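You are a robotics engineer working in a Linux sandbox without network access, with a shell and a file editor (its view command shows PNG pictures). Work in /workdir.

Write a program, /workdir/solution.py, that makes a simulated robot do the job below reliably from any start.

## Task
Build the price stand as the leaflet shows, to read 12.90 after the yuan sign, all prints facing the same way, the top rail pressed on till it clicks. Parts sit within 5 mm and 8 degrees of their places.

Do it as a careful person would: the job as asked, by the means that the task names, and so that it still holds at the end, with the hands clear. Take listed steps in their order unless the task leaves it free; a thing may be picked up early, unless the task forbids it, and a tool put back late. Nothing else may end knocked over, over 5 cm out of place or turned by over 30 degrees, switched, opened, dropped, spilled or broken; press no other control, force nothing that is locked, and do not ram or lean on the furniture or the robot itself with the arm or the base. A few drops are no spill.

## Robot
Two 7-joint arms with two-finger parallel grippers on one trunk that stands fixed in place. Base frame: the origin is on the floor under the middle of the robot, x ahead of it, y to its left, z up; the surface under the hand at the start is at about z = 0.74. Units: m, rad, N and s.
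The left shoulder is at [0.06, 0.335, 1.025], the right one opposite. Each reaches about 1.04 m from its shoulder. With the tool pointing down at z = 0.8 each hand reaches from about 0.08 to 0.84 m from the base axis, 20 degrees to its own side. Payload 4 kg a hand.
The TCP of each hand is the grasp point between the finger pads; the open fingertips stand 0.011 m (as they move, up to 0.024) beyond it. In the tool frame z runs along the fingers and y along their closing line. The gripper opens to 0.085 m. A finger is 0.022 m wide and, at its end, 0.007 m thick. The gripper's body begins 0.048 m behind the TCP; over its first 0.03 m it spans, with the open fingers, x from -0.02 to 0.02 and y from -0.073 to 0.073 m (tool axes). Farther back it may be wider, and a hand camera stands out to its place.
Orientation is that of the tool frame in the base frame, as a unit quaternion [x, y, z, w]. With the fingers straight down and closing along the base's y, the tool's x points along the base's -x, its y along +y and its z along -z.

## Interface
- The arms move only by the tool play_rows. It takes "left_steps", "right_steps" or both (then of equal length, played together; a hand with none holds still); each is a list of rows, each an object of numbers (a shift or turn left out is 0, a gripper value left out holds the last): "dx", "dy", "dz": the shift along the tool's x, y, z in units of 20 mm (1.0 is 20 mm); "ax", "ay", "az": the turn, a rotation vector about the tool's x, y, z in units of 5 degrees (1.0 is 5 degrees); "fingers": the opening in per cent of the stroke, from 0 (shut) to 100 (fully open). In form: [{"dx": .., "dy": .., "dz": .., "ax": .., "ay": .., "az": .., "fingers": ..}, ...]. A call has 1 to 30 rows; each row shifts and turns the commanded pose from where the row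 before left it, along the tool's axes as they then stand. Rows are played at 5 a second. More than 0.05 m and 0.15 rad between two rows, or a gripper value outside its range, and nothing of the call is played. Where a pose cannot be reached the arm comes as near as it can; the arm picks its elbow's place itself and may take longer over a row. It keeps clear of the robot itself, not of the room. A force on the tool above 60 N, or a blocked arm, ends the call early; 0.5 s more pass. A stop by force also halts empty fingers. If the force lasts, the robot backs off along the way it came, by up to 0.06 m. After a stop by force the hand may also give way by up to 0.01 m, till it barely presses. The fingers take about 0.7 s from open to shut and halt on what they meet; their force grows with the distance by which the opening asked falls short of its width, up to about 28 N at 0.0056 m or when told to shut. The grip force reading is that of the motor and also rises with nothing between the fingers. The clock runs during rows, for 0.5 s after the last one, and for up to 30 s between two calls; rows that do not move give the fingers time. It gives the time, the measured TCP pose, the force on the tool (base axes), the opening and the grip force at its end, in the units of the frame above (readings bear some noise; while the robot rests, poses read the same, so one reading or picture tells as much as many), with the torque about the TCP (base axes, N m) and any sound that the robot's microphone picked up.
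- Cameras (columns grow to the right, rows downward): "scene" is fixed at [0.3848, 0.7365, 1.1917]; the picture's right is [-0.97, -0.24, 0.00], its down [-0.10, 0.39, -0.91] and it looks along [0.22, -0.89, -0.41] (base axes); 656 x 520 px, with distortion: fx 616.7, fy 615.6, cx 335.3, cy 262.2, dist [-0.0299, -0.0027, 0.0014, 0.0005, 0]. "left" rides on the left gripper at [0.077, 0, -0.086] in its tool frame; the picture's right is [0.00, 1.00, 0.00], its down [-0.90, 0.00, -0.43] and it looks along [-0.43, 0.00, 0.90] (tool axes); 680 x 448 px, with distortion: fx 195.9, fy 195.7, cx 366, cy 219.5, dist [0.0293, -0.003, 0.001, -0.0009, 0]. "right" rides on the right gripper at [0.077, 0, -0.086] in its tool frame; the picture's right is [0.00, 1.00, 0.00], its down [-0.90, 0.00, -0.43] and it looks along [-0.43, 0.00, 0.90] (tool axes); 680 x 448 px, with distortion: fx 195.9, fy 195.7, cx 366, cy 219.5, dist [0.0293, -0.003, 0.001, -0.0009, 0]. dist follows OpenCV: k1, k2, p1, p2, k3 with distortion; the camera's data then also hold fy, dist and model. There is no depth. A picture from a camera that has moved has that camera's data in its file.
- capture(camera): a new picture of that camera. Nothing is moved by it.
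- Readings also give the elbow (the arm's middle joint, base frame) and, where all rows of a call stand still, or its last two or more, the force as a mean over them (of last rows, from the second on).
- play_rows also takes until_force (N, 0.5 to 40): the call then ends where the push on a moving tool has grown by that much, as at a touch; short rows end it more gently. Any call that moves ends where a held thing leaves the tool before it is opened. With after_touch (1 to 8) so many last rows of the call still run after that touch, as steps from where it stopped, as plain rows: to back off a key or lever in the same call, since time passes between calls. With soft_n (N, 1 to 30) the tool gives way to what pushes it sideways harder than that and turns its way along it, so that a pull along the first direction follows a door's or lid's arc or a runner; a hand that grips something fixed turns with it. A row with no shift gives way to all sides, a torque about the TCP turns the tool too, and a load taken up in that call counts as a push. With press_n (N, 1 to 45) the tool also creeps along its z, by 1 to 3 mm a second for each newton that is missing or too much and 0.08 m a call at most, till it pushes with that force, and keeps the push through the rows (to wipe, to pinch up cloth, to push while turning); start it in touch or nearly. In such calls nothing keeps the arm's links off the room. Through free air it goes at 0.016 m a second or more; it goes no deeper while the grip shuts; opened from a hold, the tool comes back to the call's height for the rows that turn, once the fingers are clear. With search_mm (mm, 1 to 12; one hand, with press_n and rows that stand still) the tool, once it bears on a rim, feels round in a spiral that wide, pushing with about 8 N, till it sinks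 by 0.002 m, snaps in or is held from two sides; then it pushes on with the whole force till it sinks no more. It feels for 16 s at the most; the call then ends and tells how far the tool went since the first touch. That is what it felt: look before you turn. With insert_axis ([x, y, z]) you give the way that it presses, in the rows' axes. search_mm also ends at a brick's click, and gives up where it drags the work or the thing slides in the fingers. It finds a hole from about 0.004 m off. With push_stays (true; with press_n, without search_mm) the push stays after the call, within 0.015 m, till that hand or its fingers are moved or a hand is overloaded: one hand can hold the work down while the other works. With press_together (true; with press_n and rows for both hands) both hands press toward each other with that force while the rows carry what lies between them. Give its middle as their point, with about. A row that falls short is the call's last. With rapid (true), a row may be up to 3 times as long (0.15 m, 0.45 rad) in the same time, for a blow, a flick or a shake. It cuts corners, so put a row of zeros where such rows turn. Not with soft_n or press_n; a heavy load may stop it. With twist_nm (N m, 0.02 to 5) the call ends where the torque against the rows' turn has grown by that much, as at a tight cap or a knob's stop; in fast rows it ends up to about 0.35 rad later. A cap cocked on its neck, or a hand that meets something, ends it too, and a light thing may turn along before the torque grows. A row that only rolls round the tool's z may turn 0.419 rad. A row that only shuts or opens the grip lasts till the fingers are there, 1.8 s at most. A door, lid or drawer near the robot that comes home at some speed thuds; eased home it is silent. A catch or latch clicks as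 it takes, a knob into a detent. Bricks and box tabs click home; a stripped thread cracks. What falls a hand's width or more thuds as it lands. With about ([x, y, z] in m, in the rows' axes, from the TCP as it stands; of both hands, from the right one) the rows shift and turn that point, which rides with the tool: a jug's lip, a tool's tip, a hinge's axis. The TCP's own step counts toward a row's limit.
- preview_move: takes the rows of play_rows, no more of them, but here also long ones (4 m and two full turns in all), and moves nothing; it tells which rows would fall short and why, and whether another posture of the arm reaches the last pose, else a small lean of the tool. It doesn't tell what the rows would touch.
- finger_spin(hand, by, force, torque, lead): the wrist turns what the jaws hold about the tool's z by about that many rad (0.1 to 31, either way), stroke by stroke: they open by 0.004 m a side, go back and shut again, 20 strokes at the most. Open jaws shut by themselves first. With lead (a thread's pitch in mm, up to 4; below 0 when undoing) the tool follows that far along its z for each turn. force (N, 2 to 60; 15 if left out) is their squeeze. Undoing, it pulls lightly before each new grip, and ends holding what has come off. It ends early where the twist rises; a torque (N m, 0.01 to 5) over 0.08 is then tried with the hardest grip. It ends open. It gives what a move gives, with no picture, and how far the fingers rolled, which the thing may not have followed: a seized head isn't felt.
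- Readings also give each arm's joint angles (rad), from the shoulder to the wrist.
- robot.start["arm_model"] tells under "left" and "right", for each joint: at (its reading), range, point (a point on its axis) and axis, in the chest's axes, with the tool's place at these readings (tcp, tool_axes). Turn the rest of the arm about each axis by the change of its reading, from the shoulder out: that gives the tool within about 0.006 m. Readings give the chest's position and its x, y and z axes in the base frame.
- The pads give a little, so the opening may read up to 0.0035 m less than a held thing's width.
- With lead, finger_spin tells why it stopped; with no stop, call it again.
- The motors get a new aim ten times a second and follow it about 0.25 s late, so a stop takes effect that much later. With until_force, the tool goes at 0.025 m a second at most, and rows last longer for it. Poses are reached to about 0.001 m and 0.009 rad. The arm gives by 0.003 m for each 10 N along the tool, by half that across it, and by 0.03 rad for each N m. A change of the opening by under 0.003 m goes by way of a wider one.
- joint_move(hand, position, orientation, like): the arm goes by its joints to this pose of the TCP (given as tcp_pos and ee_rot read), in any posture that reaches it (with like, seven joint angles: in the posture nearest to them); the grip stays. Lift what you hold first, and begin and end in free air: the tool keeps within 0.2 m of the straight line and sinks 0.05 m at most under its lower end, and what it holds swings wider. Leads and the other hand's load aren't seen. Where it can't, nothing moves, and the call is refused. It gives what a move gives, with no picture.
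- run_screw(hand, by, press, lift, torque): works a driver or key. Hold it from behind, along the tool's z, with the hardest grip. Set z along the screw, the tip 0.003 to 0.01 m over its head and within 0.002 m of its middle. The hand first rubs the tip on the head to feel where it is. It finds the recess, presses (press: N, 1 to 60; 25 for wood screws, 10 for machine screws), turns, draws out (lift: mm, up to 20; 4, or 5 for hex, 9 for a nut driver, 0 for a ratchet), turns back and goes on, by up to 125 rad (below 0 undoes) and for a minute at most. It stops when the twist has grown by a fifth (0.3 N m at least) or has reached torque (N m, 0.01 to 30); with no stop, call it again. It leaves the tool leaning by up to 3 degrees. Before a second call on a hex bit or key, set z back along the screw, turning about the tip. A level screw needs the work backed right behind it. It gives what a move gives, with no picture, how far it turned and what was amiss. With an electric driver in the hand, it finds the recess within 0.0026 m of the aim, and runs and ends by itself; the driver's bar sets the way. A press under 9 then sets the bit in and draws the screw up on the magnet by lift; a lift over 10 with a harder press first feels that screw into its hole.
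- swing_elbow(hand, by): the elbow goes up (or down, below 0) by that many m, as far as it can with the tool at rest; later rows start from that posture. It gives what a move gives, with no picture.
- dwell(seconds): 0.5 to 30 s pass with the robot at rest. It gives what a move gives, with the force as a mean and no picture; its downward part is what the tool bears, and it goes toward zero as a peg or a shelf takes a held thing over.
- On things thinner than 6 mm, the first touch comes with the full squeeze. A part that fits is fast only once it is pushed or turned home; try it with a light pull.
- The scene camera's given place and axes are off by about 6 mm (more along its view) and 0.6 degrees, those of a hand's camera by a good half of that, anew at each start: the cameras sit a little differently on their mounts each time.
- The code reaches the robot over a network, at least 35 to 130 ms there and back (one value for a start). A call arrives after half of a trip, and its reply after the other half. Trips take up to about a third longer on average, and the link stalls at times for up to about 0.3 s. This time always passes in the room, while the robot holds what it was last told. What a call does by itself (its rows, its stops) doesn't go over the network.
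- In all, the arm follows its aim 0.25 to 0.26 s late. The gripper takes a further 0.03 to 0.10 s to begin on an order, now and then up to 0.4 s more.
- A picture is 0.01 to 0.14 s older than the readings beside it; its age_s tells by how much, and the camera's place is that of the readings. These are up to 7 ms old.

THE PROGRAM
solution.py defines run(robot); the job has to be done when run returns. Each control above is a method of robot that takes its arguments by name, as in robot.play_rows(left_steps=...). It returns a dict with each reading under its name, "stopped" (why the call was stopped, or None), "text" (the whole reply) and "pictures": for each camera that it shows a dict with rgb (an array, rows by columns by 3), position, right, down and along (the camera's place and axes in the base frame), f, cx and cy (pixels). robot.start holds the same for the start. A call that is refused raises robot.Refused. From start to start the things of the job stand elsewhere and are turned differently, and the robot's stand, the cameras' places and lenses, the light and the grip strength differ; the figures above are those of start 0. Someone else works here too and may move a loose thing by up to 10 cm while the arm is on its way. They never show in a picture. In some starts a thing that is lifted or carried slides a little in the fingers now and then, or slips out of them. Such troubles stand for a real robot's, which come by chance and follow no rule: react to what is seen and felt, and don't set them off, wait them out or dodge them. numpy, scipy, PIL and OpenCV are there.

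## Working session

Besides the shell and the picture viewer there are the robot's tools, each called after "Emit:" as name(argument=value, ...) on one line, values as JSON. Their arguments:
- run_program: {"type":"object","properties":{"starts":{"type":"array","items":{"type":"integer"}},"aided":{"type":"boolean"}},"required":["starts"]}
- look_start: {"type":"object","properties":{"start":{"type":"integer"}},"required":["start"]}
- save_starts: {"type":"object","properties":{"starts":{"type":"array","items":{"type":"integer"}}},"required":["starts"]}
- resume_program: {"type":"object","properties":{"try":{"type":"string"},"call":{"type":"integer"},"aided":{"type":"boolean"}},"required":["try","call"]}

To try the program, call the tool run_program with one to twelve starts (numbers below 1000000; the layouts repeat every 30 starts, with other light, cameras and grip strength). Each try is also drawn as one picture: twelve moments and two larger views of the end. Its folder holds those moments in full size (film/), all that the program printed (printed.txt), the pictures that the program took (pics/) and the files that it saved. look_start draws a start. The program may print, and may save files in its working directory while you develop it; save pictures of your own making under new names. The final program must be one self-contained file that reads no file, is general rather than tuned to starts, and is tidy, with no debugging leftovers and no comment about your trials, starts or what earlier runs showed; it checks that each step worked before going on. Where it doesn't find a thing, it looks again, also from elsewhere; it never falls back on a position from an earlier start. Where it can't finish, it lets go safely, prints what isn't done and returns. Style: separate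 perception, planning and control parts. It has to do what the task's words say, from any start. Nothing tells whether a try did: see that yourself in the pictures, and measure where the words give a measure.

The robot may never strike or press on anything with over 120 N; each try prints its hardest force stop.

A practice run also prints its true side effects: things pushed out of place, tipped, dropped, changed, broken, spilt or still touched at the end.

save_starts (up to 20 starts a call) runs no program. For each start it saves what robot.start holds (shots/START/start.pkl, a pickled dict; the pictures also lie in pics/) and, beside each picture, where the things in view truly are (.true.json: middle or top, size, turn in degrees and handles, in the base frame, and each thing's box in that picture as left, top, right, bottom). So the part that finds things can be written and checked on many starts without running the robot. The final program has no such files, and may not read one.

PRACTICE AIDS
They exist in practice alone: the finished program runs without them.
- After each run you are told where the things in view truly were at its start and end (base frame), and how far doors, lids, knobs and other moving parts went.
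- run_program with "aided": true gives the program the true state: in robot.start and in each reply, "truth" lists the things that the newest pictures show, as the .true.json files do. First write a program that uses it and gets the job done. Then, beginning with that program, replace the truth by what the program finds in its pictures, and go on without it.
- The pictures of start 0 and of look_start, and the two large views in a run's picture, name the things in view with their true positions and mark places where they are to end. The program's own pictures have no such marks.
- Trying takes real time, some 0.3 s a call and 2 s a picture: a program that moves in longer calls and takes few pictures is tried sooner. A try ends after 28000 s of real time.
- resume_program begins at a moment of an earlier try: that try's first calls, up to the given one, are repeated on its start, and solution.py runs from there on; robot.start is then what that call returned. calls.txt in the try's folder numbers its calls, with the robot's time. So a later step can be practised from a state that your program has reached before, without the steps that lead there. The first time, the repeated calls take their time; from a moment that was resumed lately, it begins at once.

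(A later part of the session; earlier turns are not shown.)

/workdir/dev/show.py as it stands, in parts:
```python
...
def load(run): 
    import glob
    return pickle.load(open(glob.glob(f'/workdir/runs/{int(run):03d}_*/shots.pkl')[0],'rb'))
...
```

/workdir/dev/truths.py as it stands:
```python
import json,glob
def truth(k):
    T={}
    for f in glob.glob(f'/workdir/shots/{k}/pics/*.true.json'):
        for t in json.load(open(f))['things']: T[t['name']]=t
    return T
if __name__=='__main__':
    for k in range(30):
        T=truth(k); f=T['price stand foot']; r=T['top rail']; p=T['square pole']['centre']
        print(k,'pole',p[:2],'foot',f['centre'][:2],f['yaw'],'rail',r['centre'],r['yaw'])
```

```bash
cd /workdir
mkdir -p src && cat > src/1_geometry.py <<'EOF'
"""Builds the price stand: foot, name plate, pole, cassette, five tiles, top rail, star.

The file has five parts: geometry, a description of the parts and the hands, perception,
planning and control. The job itself, which ties them together, comes last.
"""

import itertools
from dataclasses import dataclass
from functools import lru_cache

import cv2
import numpy as np
from scipy.optimize import linear_sum_assignment
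from scipy.spatial.transform import Rotation

# ======================================================================================
# Geometry
# ======================================================================================

MM = 1e-3
EYE = np.eye(4)
X, Y, Z = np.eye(3)
inv = np.linalg.inv
norm = np.linalg.norm


def frame(rotation=np.eye(3), origin=(0, 0, 0)):
    pose = np.eye(4)
    pose[:3, :3], pose[:3, 3] = rotation, origin
    return pose


def shift(x=0.0, y=0.0, z=0.0):
    return frame(origin=(x, y, z))


def turn(axis, degrees):
    return frame(Rotation.from_euler(axis, degrees, degrees=True).as_matrix())


def twist(step):
    """The pose that a shift (3 numbers) and a rotation vector (3 more) stand for."""
    return frame(Rotation.from_rotvec(step[3:]).as_matrix(), step[:3])


def untwist(pose):
    return np.r_[pose[:3, 3], Rotation.from_matrix(pose[:3, :3]).as_rotvec()]


def about(point, pose):
    """The same motion as pose, but round a point instead of the origin."""
    return shift(*point) @ pose @ shift(*-np.asarray(point))


def carry(pose, points):
    return np.asarray(points) @ pose[:3, :3].T + pose[:3, 3]


def gap(a, b):
    """Distance (m) and angle (degrees) between two poses."""
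    step = untwist(inv(a) @ b)
    return norm(step[:3]), np.degrees(norm(step[3:]))


def heading(vector):
    return np.degrees(np.arctan2(vector[1], vector[0]))


def compass(degrees):
    return np.array([np.cos(np.radians(degrees)), np.sin(np.radians(degrees)), 0.0])


def wrap(degrees):
    return (degrees + 180) % 360 - 180


def unit(vector):
    return vector / (norm(vector, axis=-1, keepdims=True) + 1e-12)


def dot(a, b):
    return (a * b).sum(-1)


def spread(rows, count):
    """At most count of the rows, evenly picked."""
    return rows[np.linspace(0, len(rows) - 1, min(count, len(rows))).astype(int)]


def pointing_down(point, yaw, pitch=0.0):
    """A tool pose whose camera heads along yaw and whose fingers lean that way by pitch."""
    return shift(*point) @ turn("z", yaw) @ turn("y", 180 - pitch)


def prism(corners, y0, y1):
    """The 8 corners (m) of a convex quadrilateral in x and z (mm), drawn out along y."""
    return np.array([[x, y, z] for y in (y0, y1) for x, z in corners]) * MM


def box(x0, x1, y0, y1, z0, z1):
    return prism([(x0, z0), (x1, z0), (x1, z1), (x0, z1)], y0, y1)


def first_hits(planes, origin, rays):
    """For each ray and convex solid, the multiple of the ray at which it enters."""
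    slope = (rays @ planes[..., :3].reshape(-1, 3).T).reshape(len(rays), -1, 6) + 1e-12
    steps = -(planes[..., :3] @ origin + planes[..., 3]) / slope
    enter = np.where(slope < 0, steps, -np.inf).max(2)
    leave = np.where(slope > 0, steps, np.inf).min(2)
    return np.where((enter < leave) & (enter > 0), enter, np.inf)


class Body:
    """A rigid shape made of convex solids, with points along its outer edges."""

    FACES = np.array(
        [(0, 1, 2, 3), (4, 5, 6, 7), (0, 1, 5, 4), (1, 2, 6, 5), (2, 3, 7, 6), (3, 0, 4, 7)]
    )

    def __init__(self, solids, spacing=2.5 * MM):
        self.corners = np.array(solids)
        a, b, c, _ = self.corners[:, self.FACES].transpose(2, 0, 1, 3)
        normals = unit(np.cross(b - a, c - a) / MM**2)
        normals *= np.sign(dot(normals, a - self.corners.mean(1, keepdims=True)))[..., None]
        self.planes = np.concatenate([normals, -dot(normals, a)[..., None]], axis=2)
        self.low, self.high = self.corners.min((0, 1)), self.corners.max((0, 1))
        self.middle, self.radius = (self.low + self.high) / 2, norm(self.high - self.low) / 2
        self._sample_edges(normals, spacing)

    def _sample_edges(self, normals, spacing):
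        """Sets points on the edges, the edges' directions and their two faces' normals."""
        rows = []
        for i, j in itertools.combinations(range(6), 2):
            shared = np.intersect1d(self.FACES[i], self.FACES[j])
            for corners, faces in zip(self.corners, normals) if len(shared) else ():
                a, b = corners[shared]
                count = int(np.ceil(norm(b - a) / spacing))
                for share in (np.arange(count) + 0.5) / count:
                    rows.append((a + share * (b - a), unit(b - a), faces[i], faces[j]))
        points, _, one, two = np.array(rows).transpose(1, 0, 2)
        outer = np.ones(len(points), bool)
        for way in (one - two, two - one, one + two):
            outer &= self.distance(points + 0.1 * MM * way) > 0
        self.points, self.along, self.one, self.two = np.array(rows)[outer].transpose(1, 0, 2)

    def distance(self, points):
        """How far points are from the body at least; below zero inside it."""
        heights = points @ self.planes[..., :3].reshape(-1, 3).T + self.planes[..., 3].ravel()
        return heights.reshape(len(points), -1, 6).max(2).min(1)

    def planes_at(self, pose):
        return self.planes @ inv(pose)


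def clearance(a, pose_a, b, pose_b, enough=0.04):
    """The gap between two bodies, as far as it is less than enough."""
    least = enough
    for one, two, relative in ((a, b, inv(pose_b) @ pose_a), (b, a, inv(pose_a) @ pose_b)):
        if norm(carry(relative, one.middle) - two.middle) > one.radius + two.radius + enough:
            break
        points = carry(relative, one.points)
        points = points[((points > two.low - enough) & (points < two.high + enough)).all(1)]
        if len(points):
            least = min(least, two.distance(points).min())
    return least


EOF
python3 - <<'EOF'
import json,glob,numpy as np,pickle
import sys; sys.path.insert(0,'/workdir/dev')
from truths import truth
names={}
for d in glob.glob('/workdir/runs/01[45]_*'):
    S=pickle.load(open(d+'/shots.pkl','rb')); T={}
    for s in S:
        for t in s['truth'] or []: T.setdefault(t['name'],t)
    o=np.array(T['figure five tile']['centre'])-[.55,-.2,.777]
    for n,t in T.items():
        if not any(k in n for k in('tile','foot','pole','cassette','star','rail','name plate')): names.setdefault(n,[]).append(np.r_[np.array(t['centre'])-o,t['size'],t['yaw']])
np.set_printoptions(suppress=True,precision=3,linewidth=200)
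for n,v in names.items(): v=np.array(v); print(n,len(v),v.min(0),v.max(0))
print(pickle.load(open('/workdir/dev/fit1.pkl','rb'))[2])
EOF
```

```text
price stand leaflet 13 [  0.892  -0.05    0.873   0.42    0.193   0.265 -98.   ] [  0.919   0.109   0.873   0.42    0.193   0.265 -87.   ]
cup price ticket 13 [   0.645    0.46     0.767    0.07     0.004    0.042 -180.   ] [   0.645    0.46     0.767    0.07     0.004    0.042 -180.   ]
shelf divider 13 [0.665 0.505 0.791 0.21  0.003 0.09  0.   ] [0.665 0.505 0.791 0.21  0.003 0.09  0.   ]
green paper cup 5 [   0.555    0.627    0.765    0.057    0.057    0.063 -105.   ] [   0.555    0.627    0.765    0.057    0.057    0.063 -105.   ]
blue paper cup 1 [  0.657   0.63    0.771   0.057   0.057   0.063 -20.   ] [  0.657   0.63    0.771   0.057   0.057   0.063 -20.   ]
{'ft': np.float64(14.899234678327375), 'cw': np.float64(108.36891961495363), 'pw': np.float64(10.284911722678965), 'pd': np.float64(6.3067780636328425), 'ctop': np.float64(78.1362707019549), 'cb': np.float64(28.680161238484313), 'bw': 3, 'bk': np.float64(6.992764014838612), 'fr': -6, 'pitch': 39.5, 'fw': 5, 'rt': np.float64(11.02064670447486), 'rx': 19, 'ry': 5.5, 'r_foot': np.float64(2.675576552123189), 'r_cass': 0.5, 'r_rail': np.float64(0.3694035798756944), 'r_tile': np.float64(0.5802767909572721), 'bias': np.float64(-0.19611333703087283)}
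```

```bash
cd /workdir; ls; ls src dev runs | head -150; cat src/1_geometry.py
```

```text
dev
dump.py
pics
runs
shots
solution.py
src
start0
v
dev:
ba.py
c0.py
e1.py
e2.py
e3.py
e4.py
e5.py
e6.py
e7.py
e8.py
fit0.py
fit1.pkl
fit1.py
mini.py
o1.py
o2.py
p_geom.py
p_head.py
r0.py
show.py
sum1.py
truths.py
vis0.py

runs:
003_start10
004_start4
005_start4
006_start4
007_start4
008_start1
008_start16
008_start5
008_start7
009_start16
010_start1
010_start7
011_start1
011_start5
011_start7
012_start1
012_start7
013_start31
013_start35
013_start37
013_start45
013_start48
013_start51
014_start31
014_start45
014_start65
014_start76
014_start78
014_start79
014_start84
014_start85
015_start120
015_start131
015_start132
015_start141
015_start147

src:
1_geometry.py
"""Builds the price stand: foot, name plate, pole, cassette, five tiles, top rail, star.

The file has five parts: geometry, a description of the parts and the hands, perception,
planning and control. The job itself, which ties them together, comes last.
"""

import itertools
from dataclasses import dataclass
from functools import lru_cache

import cv2
import numpy as np
from scipy.optimize import linear_sum_assignment
from scipy.spatial.transform import Rotation

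# ======================================================================================
# Geometry
# ======================================================================================

MM = 1e-3
EYE = np.eye(4)
X, Y, Z = np.eye(3)
inv = np.linalg.inv
norm = np.linalg.norm


def frame(rotation=np.eye(3), origin=(0, 0, 0)):
    pose = np.eye(4)
    pose[:3, :3], pose[:3, 3] = rotation, origin
    return pose


def shift(x=0.0, y=0.0, z=0.0):
    return frame(origin=(x, y, z))


def turn(axis, degrees):
    return frame(Rotation.from_euler(axis, degrees, degrees=True).as_matrix())


def twist(step):
    """The pose that a shift (3 numbers) and a rotation vector (3 more) stand for."""
    return frame(Rotation.from_rotvec(step[3:]).as_matrix(), step[:3])


def untwist(pose):
    return np.r_[pose[:3, 3], Rotation.from_matrix(pose[:3, :3]).as_rotvec()]


def about(point, pose):
    """The same motion as pose, but round a point instead of the origin."""
    return shift(*point) @ pose @ shift(*-np.asarray(point))


def carry(pose, points):
    return np.asarray(points) @ pose[:3, :3].T + pose[:3, 3]


def gap(a, b):
    """Distance (m) and angle (degrees) between two poses."""
    step = untwist(inv(a) @ b)
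    return norm(step[:3]), np.degrees(norm(step[3:]))


def heading(vector):
    return np.degrees(np.arctan2(vector[1], vector[0]))


def compass(degrees):
    return np.array([np.cos(np.radians(degrees)), np.sin(np.radians(degrees)), 0.0])


def wrap(degrees):
    return (degrees + 180) % 360 - 180


def unit(vector):
    return vector / (norm(vector, axis=-1, keepdims=True) + 1e-12)


def dot(a, b):
    return (a * b).sum(-1)


def spread(rows, count):
    """At most count of the rows, evenly picked."""
    return rows[np.linspace(0, len(rows) - 1, min(count, len(rows))).astype(int)]


def pointing_down(point, yaw, pitch=0.0):
    """A tool pose whose camera heads along yaw and whose fingers lean that way by pitch."""
    return shift(*point) @ turn("z", yaw) @ turn("y", 180 - pitch)


def prism(corners, y0, y1):
    """The 8 corners (m) of a convex quadrilateral in x and z (mm), drawn out along y."""
    return np.array([[x, y, z] for y in (y0, y1) for x, z in corners]) * MM


def box(x0, x1, y0, y1, z0, z1):
    return prism([(x0, z0), (x1, z0), (x1, z1), (x0, z1)], y0, y1)


def first_hits(planes, origin, rays):
    """For each ray and convex solid, the multiple of the ray at which it enters."""
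    slope = (rays @ planes[..., :3].reshape(-1, 3).T).reshape(len(rays), -1, 6) + 1e-12
    steps = -(planes[..., :3] @ origin + planes[..., 3]) / slope
    enter = np.where(slope < 0, steps, -np.inf).max(2)
    leave = np.where(slope > 0, steps, np.inf).min(2)
    return np.where((enter < leave) & (enter > 0), enter, np.inf)


class Body:
    """A rigid shape made of convex solids, with points along its outer edges."""

    FACES = np.array(
        [(0, 1, 2, 3), (4, 5, 6, 7), (0, 1, 5, 4), (1, 2, 6, 5), (2, 3, 7, 6), (3, 0, 4, 7)]
    )

    def __init__(self, solids, spacing=2.5 * MM):
        self.corners = np.array(solids)
        a, b, c, _ = self.corners[:, self.FACES].transpose(2, 0, 1, 3)
        normals = unit(np.cross(b - a, c - a) / MM**2)
        normals *= np.sign(dot(normals, a - self.corners.mean(1, keepdims=True)))[..., None]
        self.planes = np.concatenate([normals, -dot(normals, a)[..., None]], axis=2)
        self.low, self.high = self.corners.min((0, 1)), self.corners.max((0, 1))
        self.middle, self.radius = (self.low + self.high) / 2, norm(self.high - self.low) / 2
        self._sample_edges(normals, spacing)

    def _sample_edges(self, normals, spacing):
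        """Sets points on the edges, the edges' directions and their two faces' normals."""
        rows = []
        for i, j in itertools.combinations(range(6), 2):
            shared = np.intersect1d(self.FACES[i], self.FACES[j])
            for corners, faces in zip(self.corners, normals) if len(shared) else ():
                a, b = corners[shared]
                count = int(np.ceil(norm(b - a) / spacing))
                for share in (np.arange(count) + 0.5) / count:
                    rows.append((a + share * (b - a), unit(b - a), faces[i], faces[j]))
        points, _, one, two = np.array(rows).transpose(1, 0, 2)
        outer = np.ones(len(points), bool)
        for way in (one - two, two - one, one + two):
            outer &= self.distance(points + 0.1 * MM * way) > 0
        self.points, self.along, self.one, self.two = np.array(rows)[outer].transpose(1, 0, 2)

    def distance(self, points):
        """How far points are from the body at least; below zero inside it."""
        heights = points @ self.planes[..., :3].reshape(-1, 3).T + self.planes[..., 3].ravel()
        return heights.reshape(len(points), -1, 6).max(2).min(1)

    def planes_at(self, pose):
        return self.planes @ inv(pose)


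def clearance(a, pose_a, b, pose_b, enough=0.04):
    """The gap between two bodies, as far as it is less than enough."""
    least = enough
    for one, two, relative in ((a, b, inv(pose_b) @ pose_a), (b, a, inv(pose_a) @ pose_b)):
        if norm(carry(relative, one.middle) - two.middle) > one.radius + two.radius + enough:
            break
        points = carry(relative, one.points)
        points = points[((points > two.low - enough) & (points < two.high + enough)).all(1)]
        if len(points):
            least = min(least, two.distance(points).min())
    return least
```

```bash
cd /workdir; cat dev/c0.py; cat dev/e7.py; cat dev/r0.py
```

```text
import pickle, re
SIDE = {"left": 1, "right": -1}
MOUNT = shift(0.077, 0, -0.086) @ turn("y", -25.47) @ turn("z", 90)
LOG = open('log.txt', 'w')
def log(*a): print(*a, file=LOG, flush=True)
np.set_printoptions(suppress=True, linewidth=200)
class Lost(Exception): pass
def split(pose, side):
    z = pose[:3, 2]; ax = np.cross([0, 0, -1.], z); s = np.linalg.norm(ax)
    swing = ax / max(s, 1e-9) * np.arctan2(s, -z[2])
    flat = Rotation.from_rotvec(-swing).as_matrix() @ pose[:3, :3]
    mid = 135 * SIDE[side]
    return np.r_[pose[:3, 3], swing, mid + wrap(heading(-flat[:, 0]) - mid)]
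def join(v):
    return frame(Rotation.from_rotvec(v[3:6]).as_matrix(), v[:3]) @ pointing_down((0, 0, 0), v[6])
class Link:
    def __init__(s, robot): s.robot = robot; s.state = robot.start; s.shots = []
    def snap(s, cam, tag):
        r = s.robot.capture(camera=cam); d = dict(r['pictures'][cam]); d.update(cam=cam, tag=tag, truth=r.get('truth'), read={k: v for k, v in s.state.items() if k not in ('pictures', 'truth', 'text', 'arm_model')})
        s.shots.append(d); return {t['name']: t for t in r['truth']}
class Arm:
    def __init__(s, link, side): s.link = link; s.side = side; s.aim = s.pose
    def read(s, k): return s.link.state[s.side + '_' + k]
    @property
    def pose(s): return frame(Rotation.from_quat(s.read('ee_rot')).as_matrix(), s.read('tcp_pos'))
    def play(s, rows, **kw):
        r = s.link.state = s.link.robot.play_rows(**{s.side + '_steps': rows}, **kw)
        extra = [l[:150] for l in r['text'].split('\n') if not l.startswith(('hardest', 'stops so')) and not l.startswith(('left', 'right', 'chest', 'clock')) and 'changed by as much' not in l]
        if extra: log('     !', r['clock'], s.side, s.read('tcp_pos'), s.read('gripper_width'), extra)
        if kw or r['stopped']: s.aim = s.pose
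        if r['stopped'] and not kw: raise Lost(r['stopped'])
        return r
    def move(s, *goals, step=0.04, fingers=None, loaded=False, spin=0.14, **kw):
        rows = []; at = s.aim
        for g in goals:
            a, b = split(at, s.side), split(g, s.side); d = b - a
            n = int(np.ceil(max(np.linalg.norm(d[:3]) / step, (np.linalg.norm(d[3:6]) + abs(np.radians(d[6]))) / spin, 1)))
            for i in range(1, n + 1):
                nx = join(a + d * i / n); v = untwist(inv(at) @ nx); at = nx
                rows.append(dict(zip(('dx', 'dy', 'dz', 'ax', 'ay', 'az'), map(float, np.r_[v[:3] / .02, np.degrees(v[3:]) / 5]))))
        if fingers is not None: rows[0]['fingers'] = fingers
        s.aim = at
        n = 30 if kw or loaded else 10
        for i in range(0, len(rows), n):
            if s.play(rows[i:i + n], **kw)['stopped']: break
            if not kw and not loaded and len(rows) > 4 and abs(s.read('elbow')[1]) > .44:
                e = s.read('elbow'); p = s.pose; s.link.state = s.link.robot.swing_elbow(hand=s.side, by=.06); log('      elbow', s.side, e, s.read('elbow'), np.round(gap(p, s.pose), 4))
        d, a = gap(s.pose, at)
        if (d > .012 or a > 4) and not kw and not loaded: log('   SHORT', s.side, at[:3, 3].round(3), round(d, 4), round(a, 1), s.read('joint angles')); s.aim = s.pose
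    def settle(s, goal):
        s.move(goal)
        for _ in range(4):
            e = s.pose[:3, 3] - goal[:3, 3]
            if np.hypot(*e[:2]) < .0006 and gap(s.pose, goal)[1] < .35: break
            s.aim = s.pose; s.move(shift(z=.002) @ goal, goal)
def watch(side, target, dist, elev):
    c = np.array(target) + dist * np.array([0, SIDE[side] * np.cos(np.radians(elev)), np.sin(np.radians(elev))])
    return pointing_down(c, 90 * SIDE[side], elev - 100) @ shift(-0.077, 0, 0.086)
def run(robot):
    K = Link(robot); L = Arm(K, 'left'); R = Arm(K, 'right')
    try: job(K, L, R)
    finally: K.snap('scene', 'end'); pickle.dump(K.shots, open('shots.pkl', 'wb'))
def job(K, L, R):
    T = {t['name']: t for t in K.state['truth']}
    def P(t): return level([t['centre'][0], t['centre'][1], t['centre'][2] - t['size'][2] / 2], t['yaw'])
    def up(a, z): p = a.aim.copy(); p[2, 3] = z; return p
    def at(p, z): p = p.copy(); p[2, 3] = z; return p
    def inhand(a, name, TT):
        if name not in TT: return 'unseen'
        t = TT[name]; return (carry(inv(a.pose), t['centre']) * 1000).round(1), t['tilt'], round(wrap(t['yaw'] - heading(-a.pose[:3, 0]))), a.read('gripper_width')
    def pick(a, name, g, op, flip=None, safe=.95):
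        for _ in range(5):
            G = P(T[name]) @ g
            a.move(up(a, max(safe, a.aim[2, 3])), at(G, safe), shift(z=.05) @ G, fingers=op)
            TT = K.snap(a.side, 'pre ' + name); t = TT.get(name, T[name]); moved = gap(P(t), P(T[name]))
            if moved[0] > .003: log('  MOVED', name, K.state['clock'], T[name]['centre'], t['centre'], t['yaw']); T[name] = t; K.state = K.robot.dwell(seconds=1); T[name] = K.snap(a.side, 'again').get(name, t)
            else: break
        a.settle(shift(z=.03) @ G); a.move(G, step=.01); a.play([dict(fingers=0)])
        log(name, K.state['clock'], a.read('finger_force'), 'grip', inhand(a, name, K.snap(a.side, 'grip ' + name)))
        if 'foot' not in name: a.move(shift(z=.035) @ G, step=.01); log('    ', K.state['clock'], 'lifted', inhand(a, name, K.snap(a.side, 'lifted ' + name)))
    def put(a, o, name, G, depth, op, safe, F=6):
        a.move(up(a, safe), at(G, safe), shift(z=depth + .004) @ G); a.settle(shift(z=depth + .004) @ G)
        K.snap(a.side, 'hover ' + name); TT = K.snap(o.side, 'obs ' + name)
        log('    ', K.state['clock'], 'hover', inhand(a, name, TT), 'foot', TT.get('price stand foot', {}).get('centre'))
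        a.move(shift(z=depth - .004) @ G, step=.002, until_force=4); z1 = a.pose[2, 3] - G[2, 3] - depth
        if z1 > -.003: a.play([{}] * 5, press_n=F, search_mm=4)
        a.play([{}] * int(8 + depth * 300), press_n=F, soft_n=2)
        log('     first %.1f short %.1f' % (z1 * 1000, (a.pose[2, 3] - G[2, 3]) * 1000), a.read('wrist_force'))
        a.aim = a.pose; a.play([dict(fingers=op)]); a.move(shift(z=.04) @ a.aim, step=.02); K.snap(o.side, 'after ' + name); a.move(up(a, safe))
    def hold(z, y=0, yaw=180): return pointing_down((0, y * MM, z * MM), yaw)
    R.move(pointing_down((.42, -.35, 1.0), -30))
    site = level((.45, T['square pole']['centre'][1]-.152, .74), 180)
    f = 'price stand foot'
    for _ in range(4):
        gs = [hold(44, 12, y) for y in (0, 180, 90, 270)]
        g = min(gs, key=lambda g: abs(split(P(T[f]) @ g, 'left')[6] - 110) + abs(split(site @ g, 'left')[6] - 110))
        pick(L, f, g, 70); G = P(T[f]) @ g
        try:
            A, B = split(G, 'left'), split(site @ g, 'left'); h = .009
            L.move(shift(z=h) @ G, step=.004, loaded=True)
            n = int(np.ceil(max(np.linalg.norm((B - A)[:2]) / .05, 1))); m = int(np.ceil(abs(B[6] - A[6]) / 35))
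            way = [A + np.r_[(B - A)[:6], 0] * k / n for k in range(n + 1)] + [np.r_[B[:6], A[6] + (B[6] - A[6]) * k / m] for k in range(1, m + 1)]
            for w in way:
                L.move(shift(z=h) @ join(w), step=.012, loaded=True, spin=.1)
                for _ in range(6):
                    if L.read('wrist_force')[2] < -20 or L.pose[2, 3] - G[2, 3] > .014 or (L.pose[2, 3] - G[2, 3] > .005 and L.read('wrist_force')[2] < -17): break
                    h += .004; L.move(shift(z=h) @ join(w), step=.004, loaded=True)
                log('   foot', K.state['clock'], round(h, 3), round(L.pose[2, 3] - G[2, 3], 4), L.read('wrist_force'), L.read('wrist_torque'), inhand(L, f, K.snap('left', 'hover foot')))
            L.move(shift(z=.002) @ join(w), step=.005, loaded=True)
        except Lost: pass
        L.play([dict(fingers=70)]); L.move(up(L, .87)); T[f] = K.snap('left', 'x')[f]
        if gap(P(T[f]), site)[0] < .015 and gap(P(T[f]), site)[1] < 8: break
    t = K.snap('left', 'after foot')[f]; S = P(t); S[2, 3] = .74; log('  site', t)
    def W(o, z, d, e): o.move(up(o, 1.0), at(watch(o.side, carry(S, (0, 0, z)), d, e), 1.0), watch(o.side, carry(S, (0, 0, z)), d, e), fingers=100); log('   watch', o.side, o.read('joint angles'), o.read('elbow'))
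    def attempt(a, o, name, g, op, place, depth, safe, F=6):
        try: pick(a, name, g, op); put(a, o, name, S @ shift(*np.array(place) * MM) @ g, depth * MM, op, safe, F)
        except Lost as e:
            K.state = K.robot.dwell(seconds=1); a.aim = a.pose; TT = K.snap(a.side, 'lost ' + name); TT.update(K.snap('scene', 'lost')); log('  LOST', name, TT.get(name)); a.move(up(a, 1.0), fingers=50)
    W(R, .05, .2, 50)
    attempt(L, R, 'name plate', hold(44), 30, (0, -42, 18), 8, .93)
    attempt(L, R, 'square pole', hold(83), 45, (0, 12, 18), 34, .95, 10)
    W(R, .12, .19, 35)
    attempt(L, R, 'figure cassette', hold(77, 5), 30, (0, 12, 74.5), 28.5, .97, 10)
    R.move(up(R, 1.0), pointing_down((.5, -.25, 1.0), -90)); W(L, .155, .18, 35)
    for k, n in enumerate(['yuan sign tile', 'figure one tile', 'figure two tile', 'figure nine tile', 'figure nought tile']):
        attempt(R, L, n, hold(71, 0, 0), 30, ((k - 2) * 40, 12, 111), 42, 1.01, 5)
    L.move(up(L, 1.0), pointing_down((.5, .25, 1.0), 90)); W(R, .16, .19, 35)
    g = min((hold(26, 0, y) for y in (0, 180)), key=lambda g: abs(split(P(T['top rail']) @ g, 'left')[6] - 110))
    attempt(L, R, 'top rail', g, 50, (0, 12, 166), 7.5, 1.0, 15)
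    R.move(up(R, 1.0), pointing_down((.5, -.25, 1.0), -90)); W(L, .19, .18, 35)
    attempt(R, L, 'sale star', hold(78, 0, 0), 30, (0, 12, 178), 12, 1.05, 5)
def run(robot):
    K = Link(robot); L = Arm(K, 'left'); R = Arm(K, 'right')
    try: job(K, L, R)
    finally: K.snap('scene', 'end'); pickle.dump(K.shots, open('shots.pkl', 'wb'))
```

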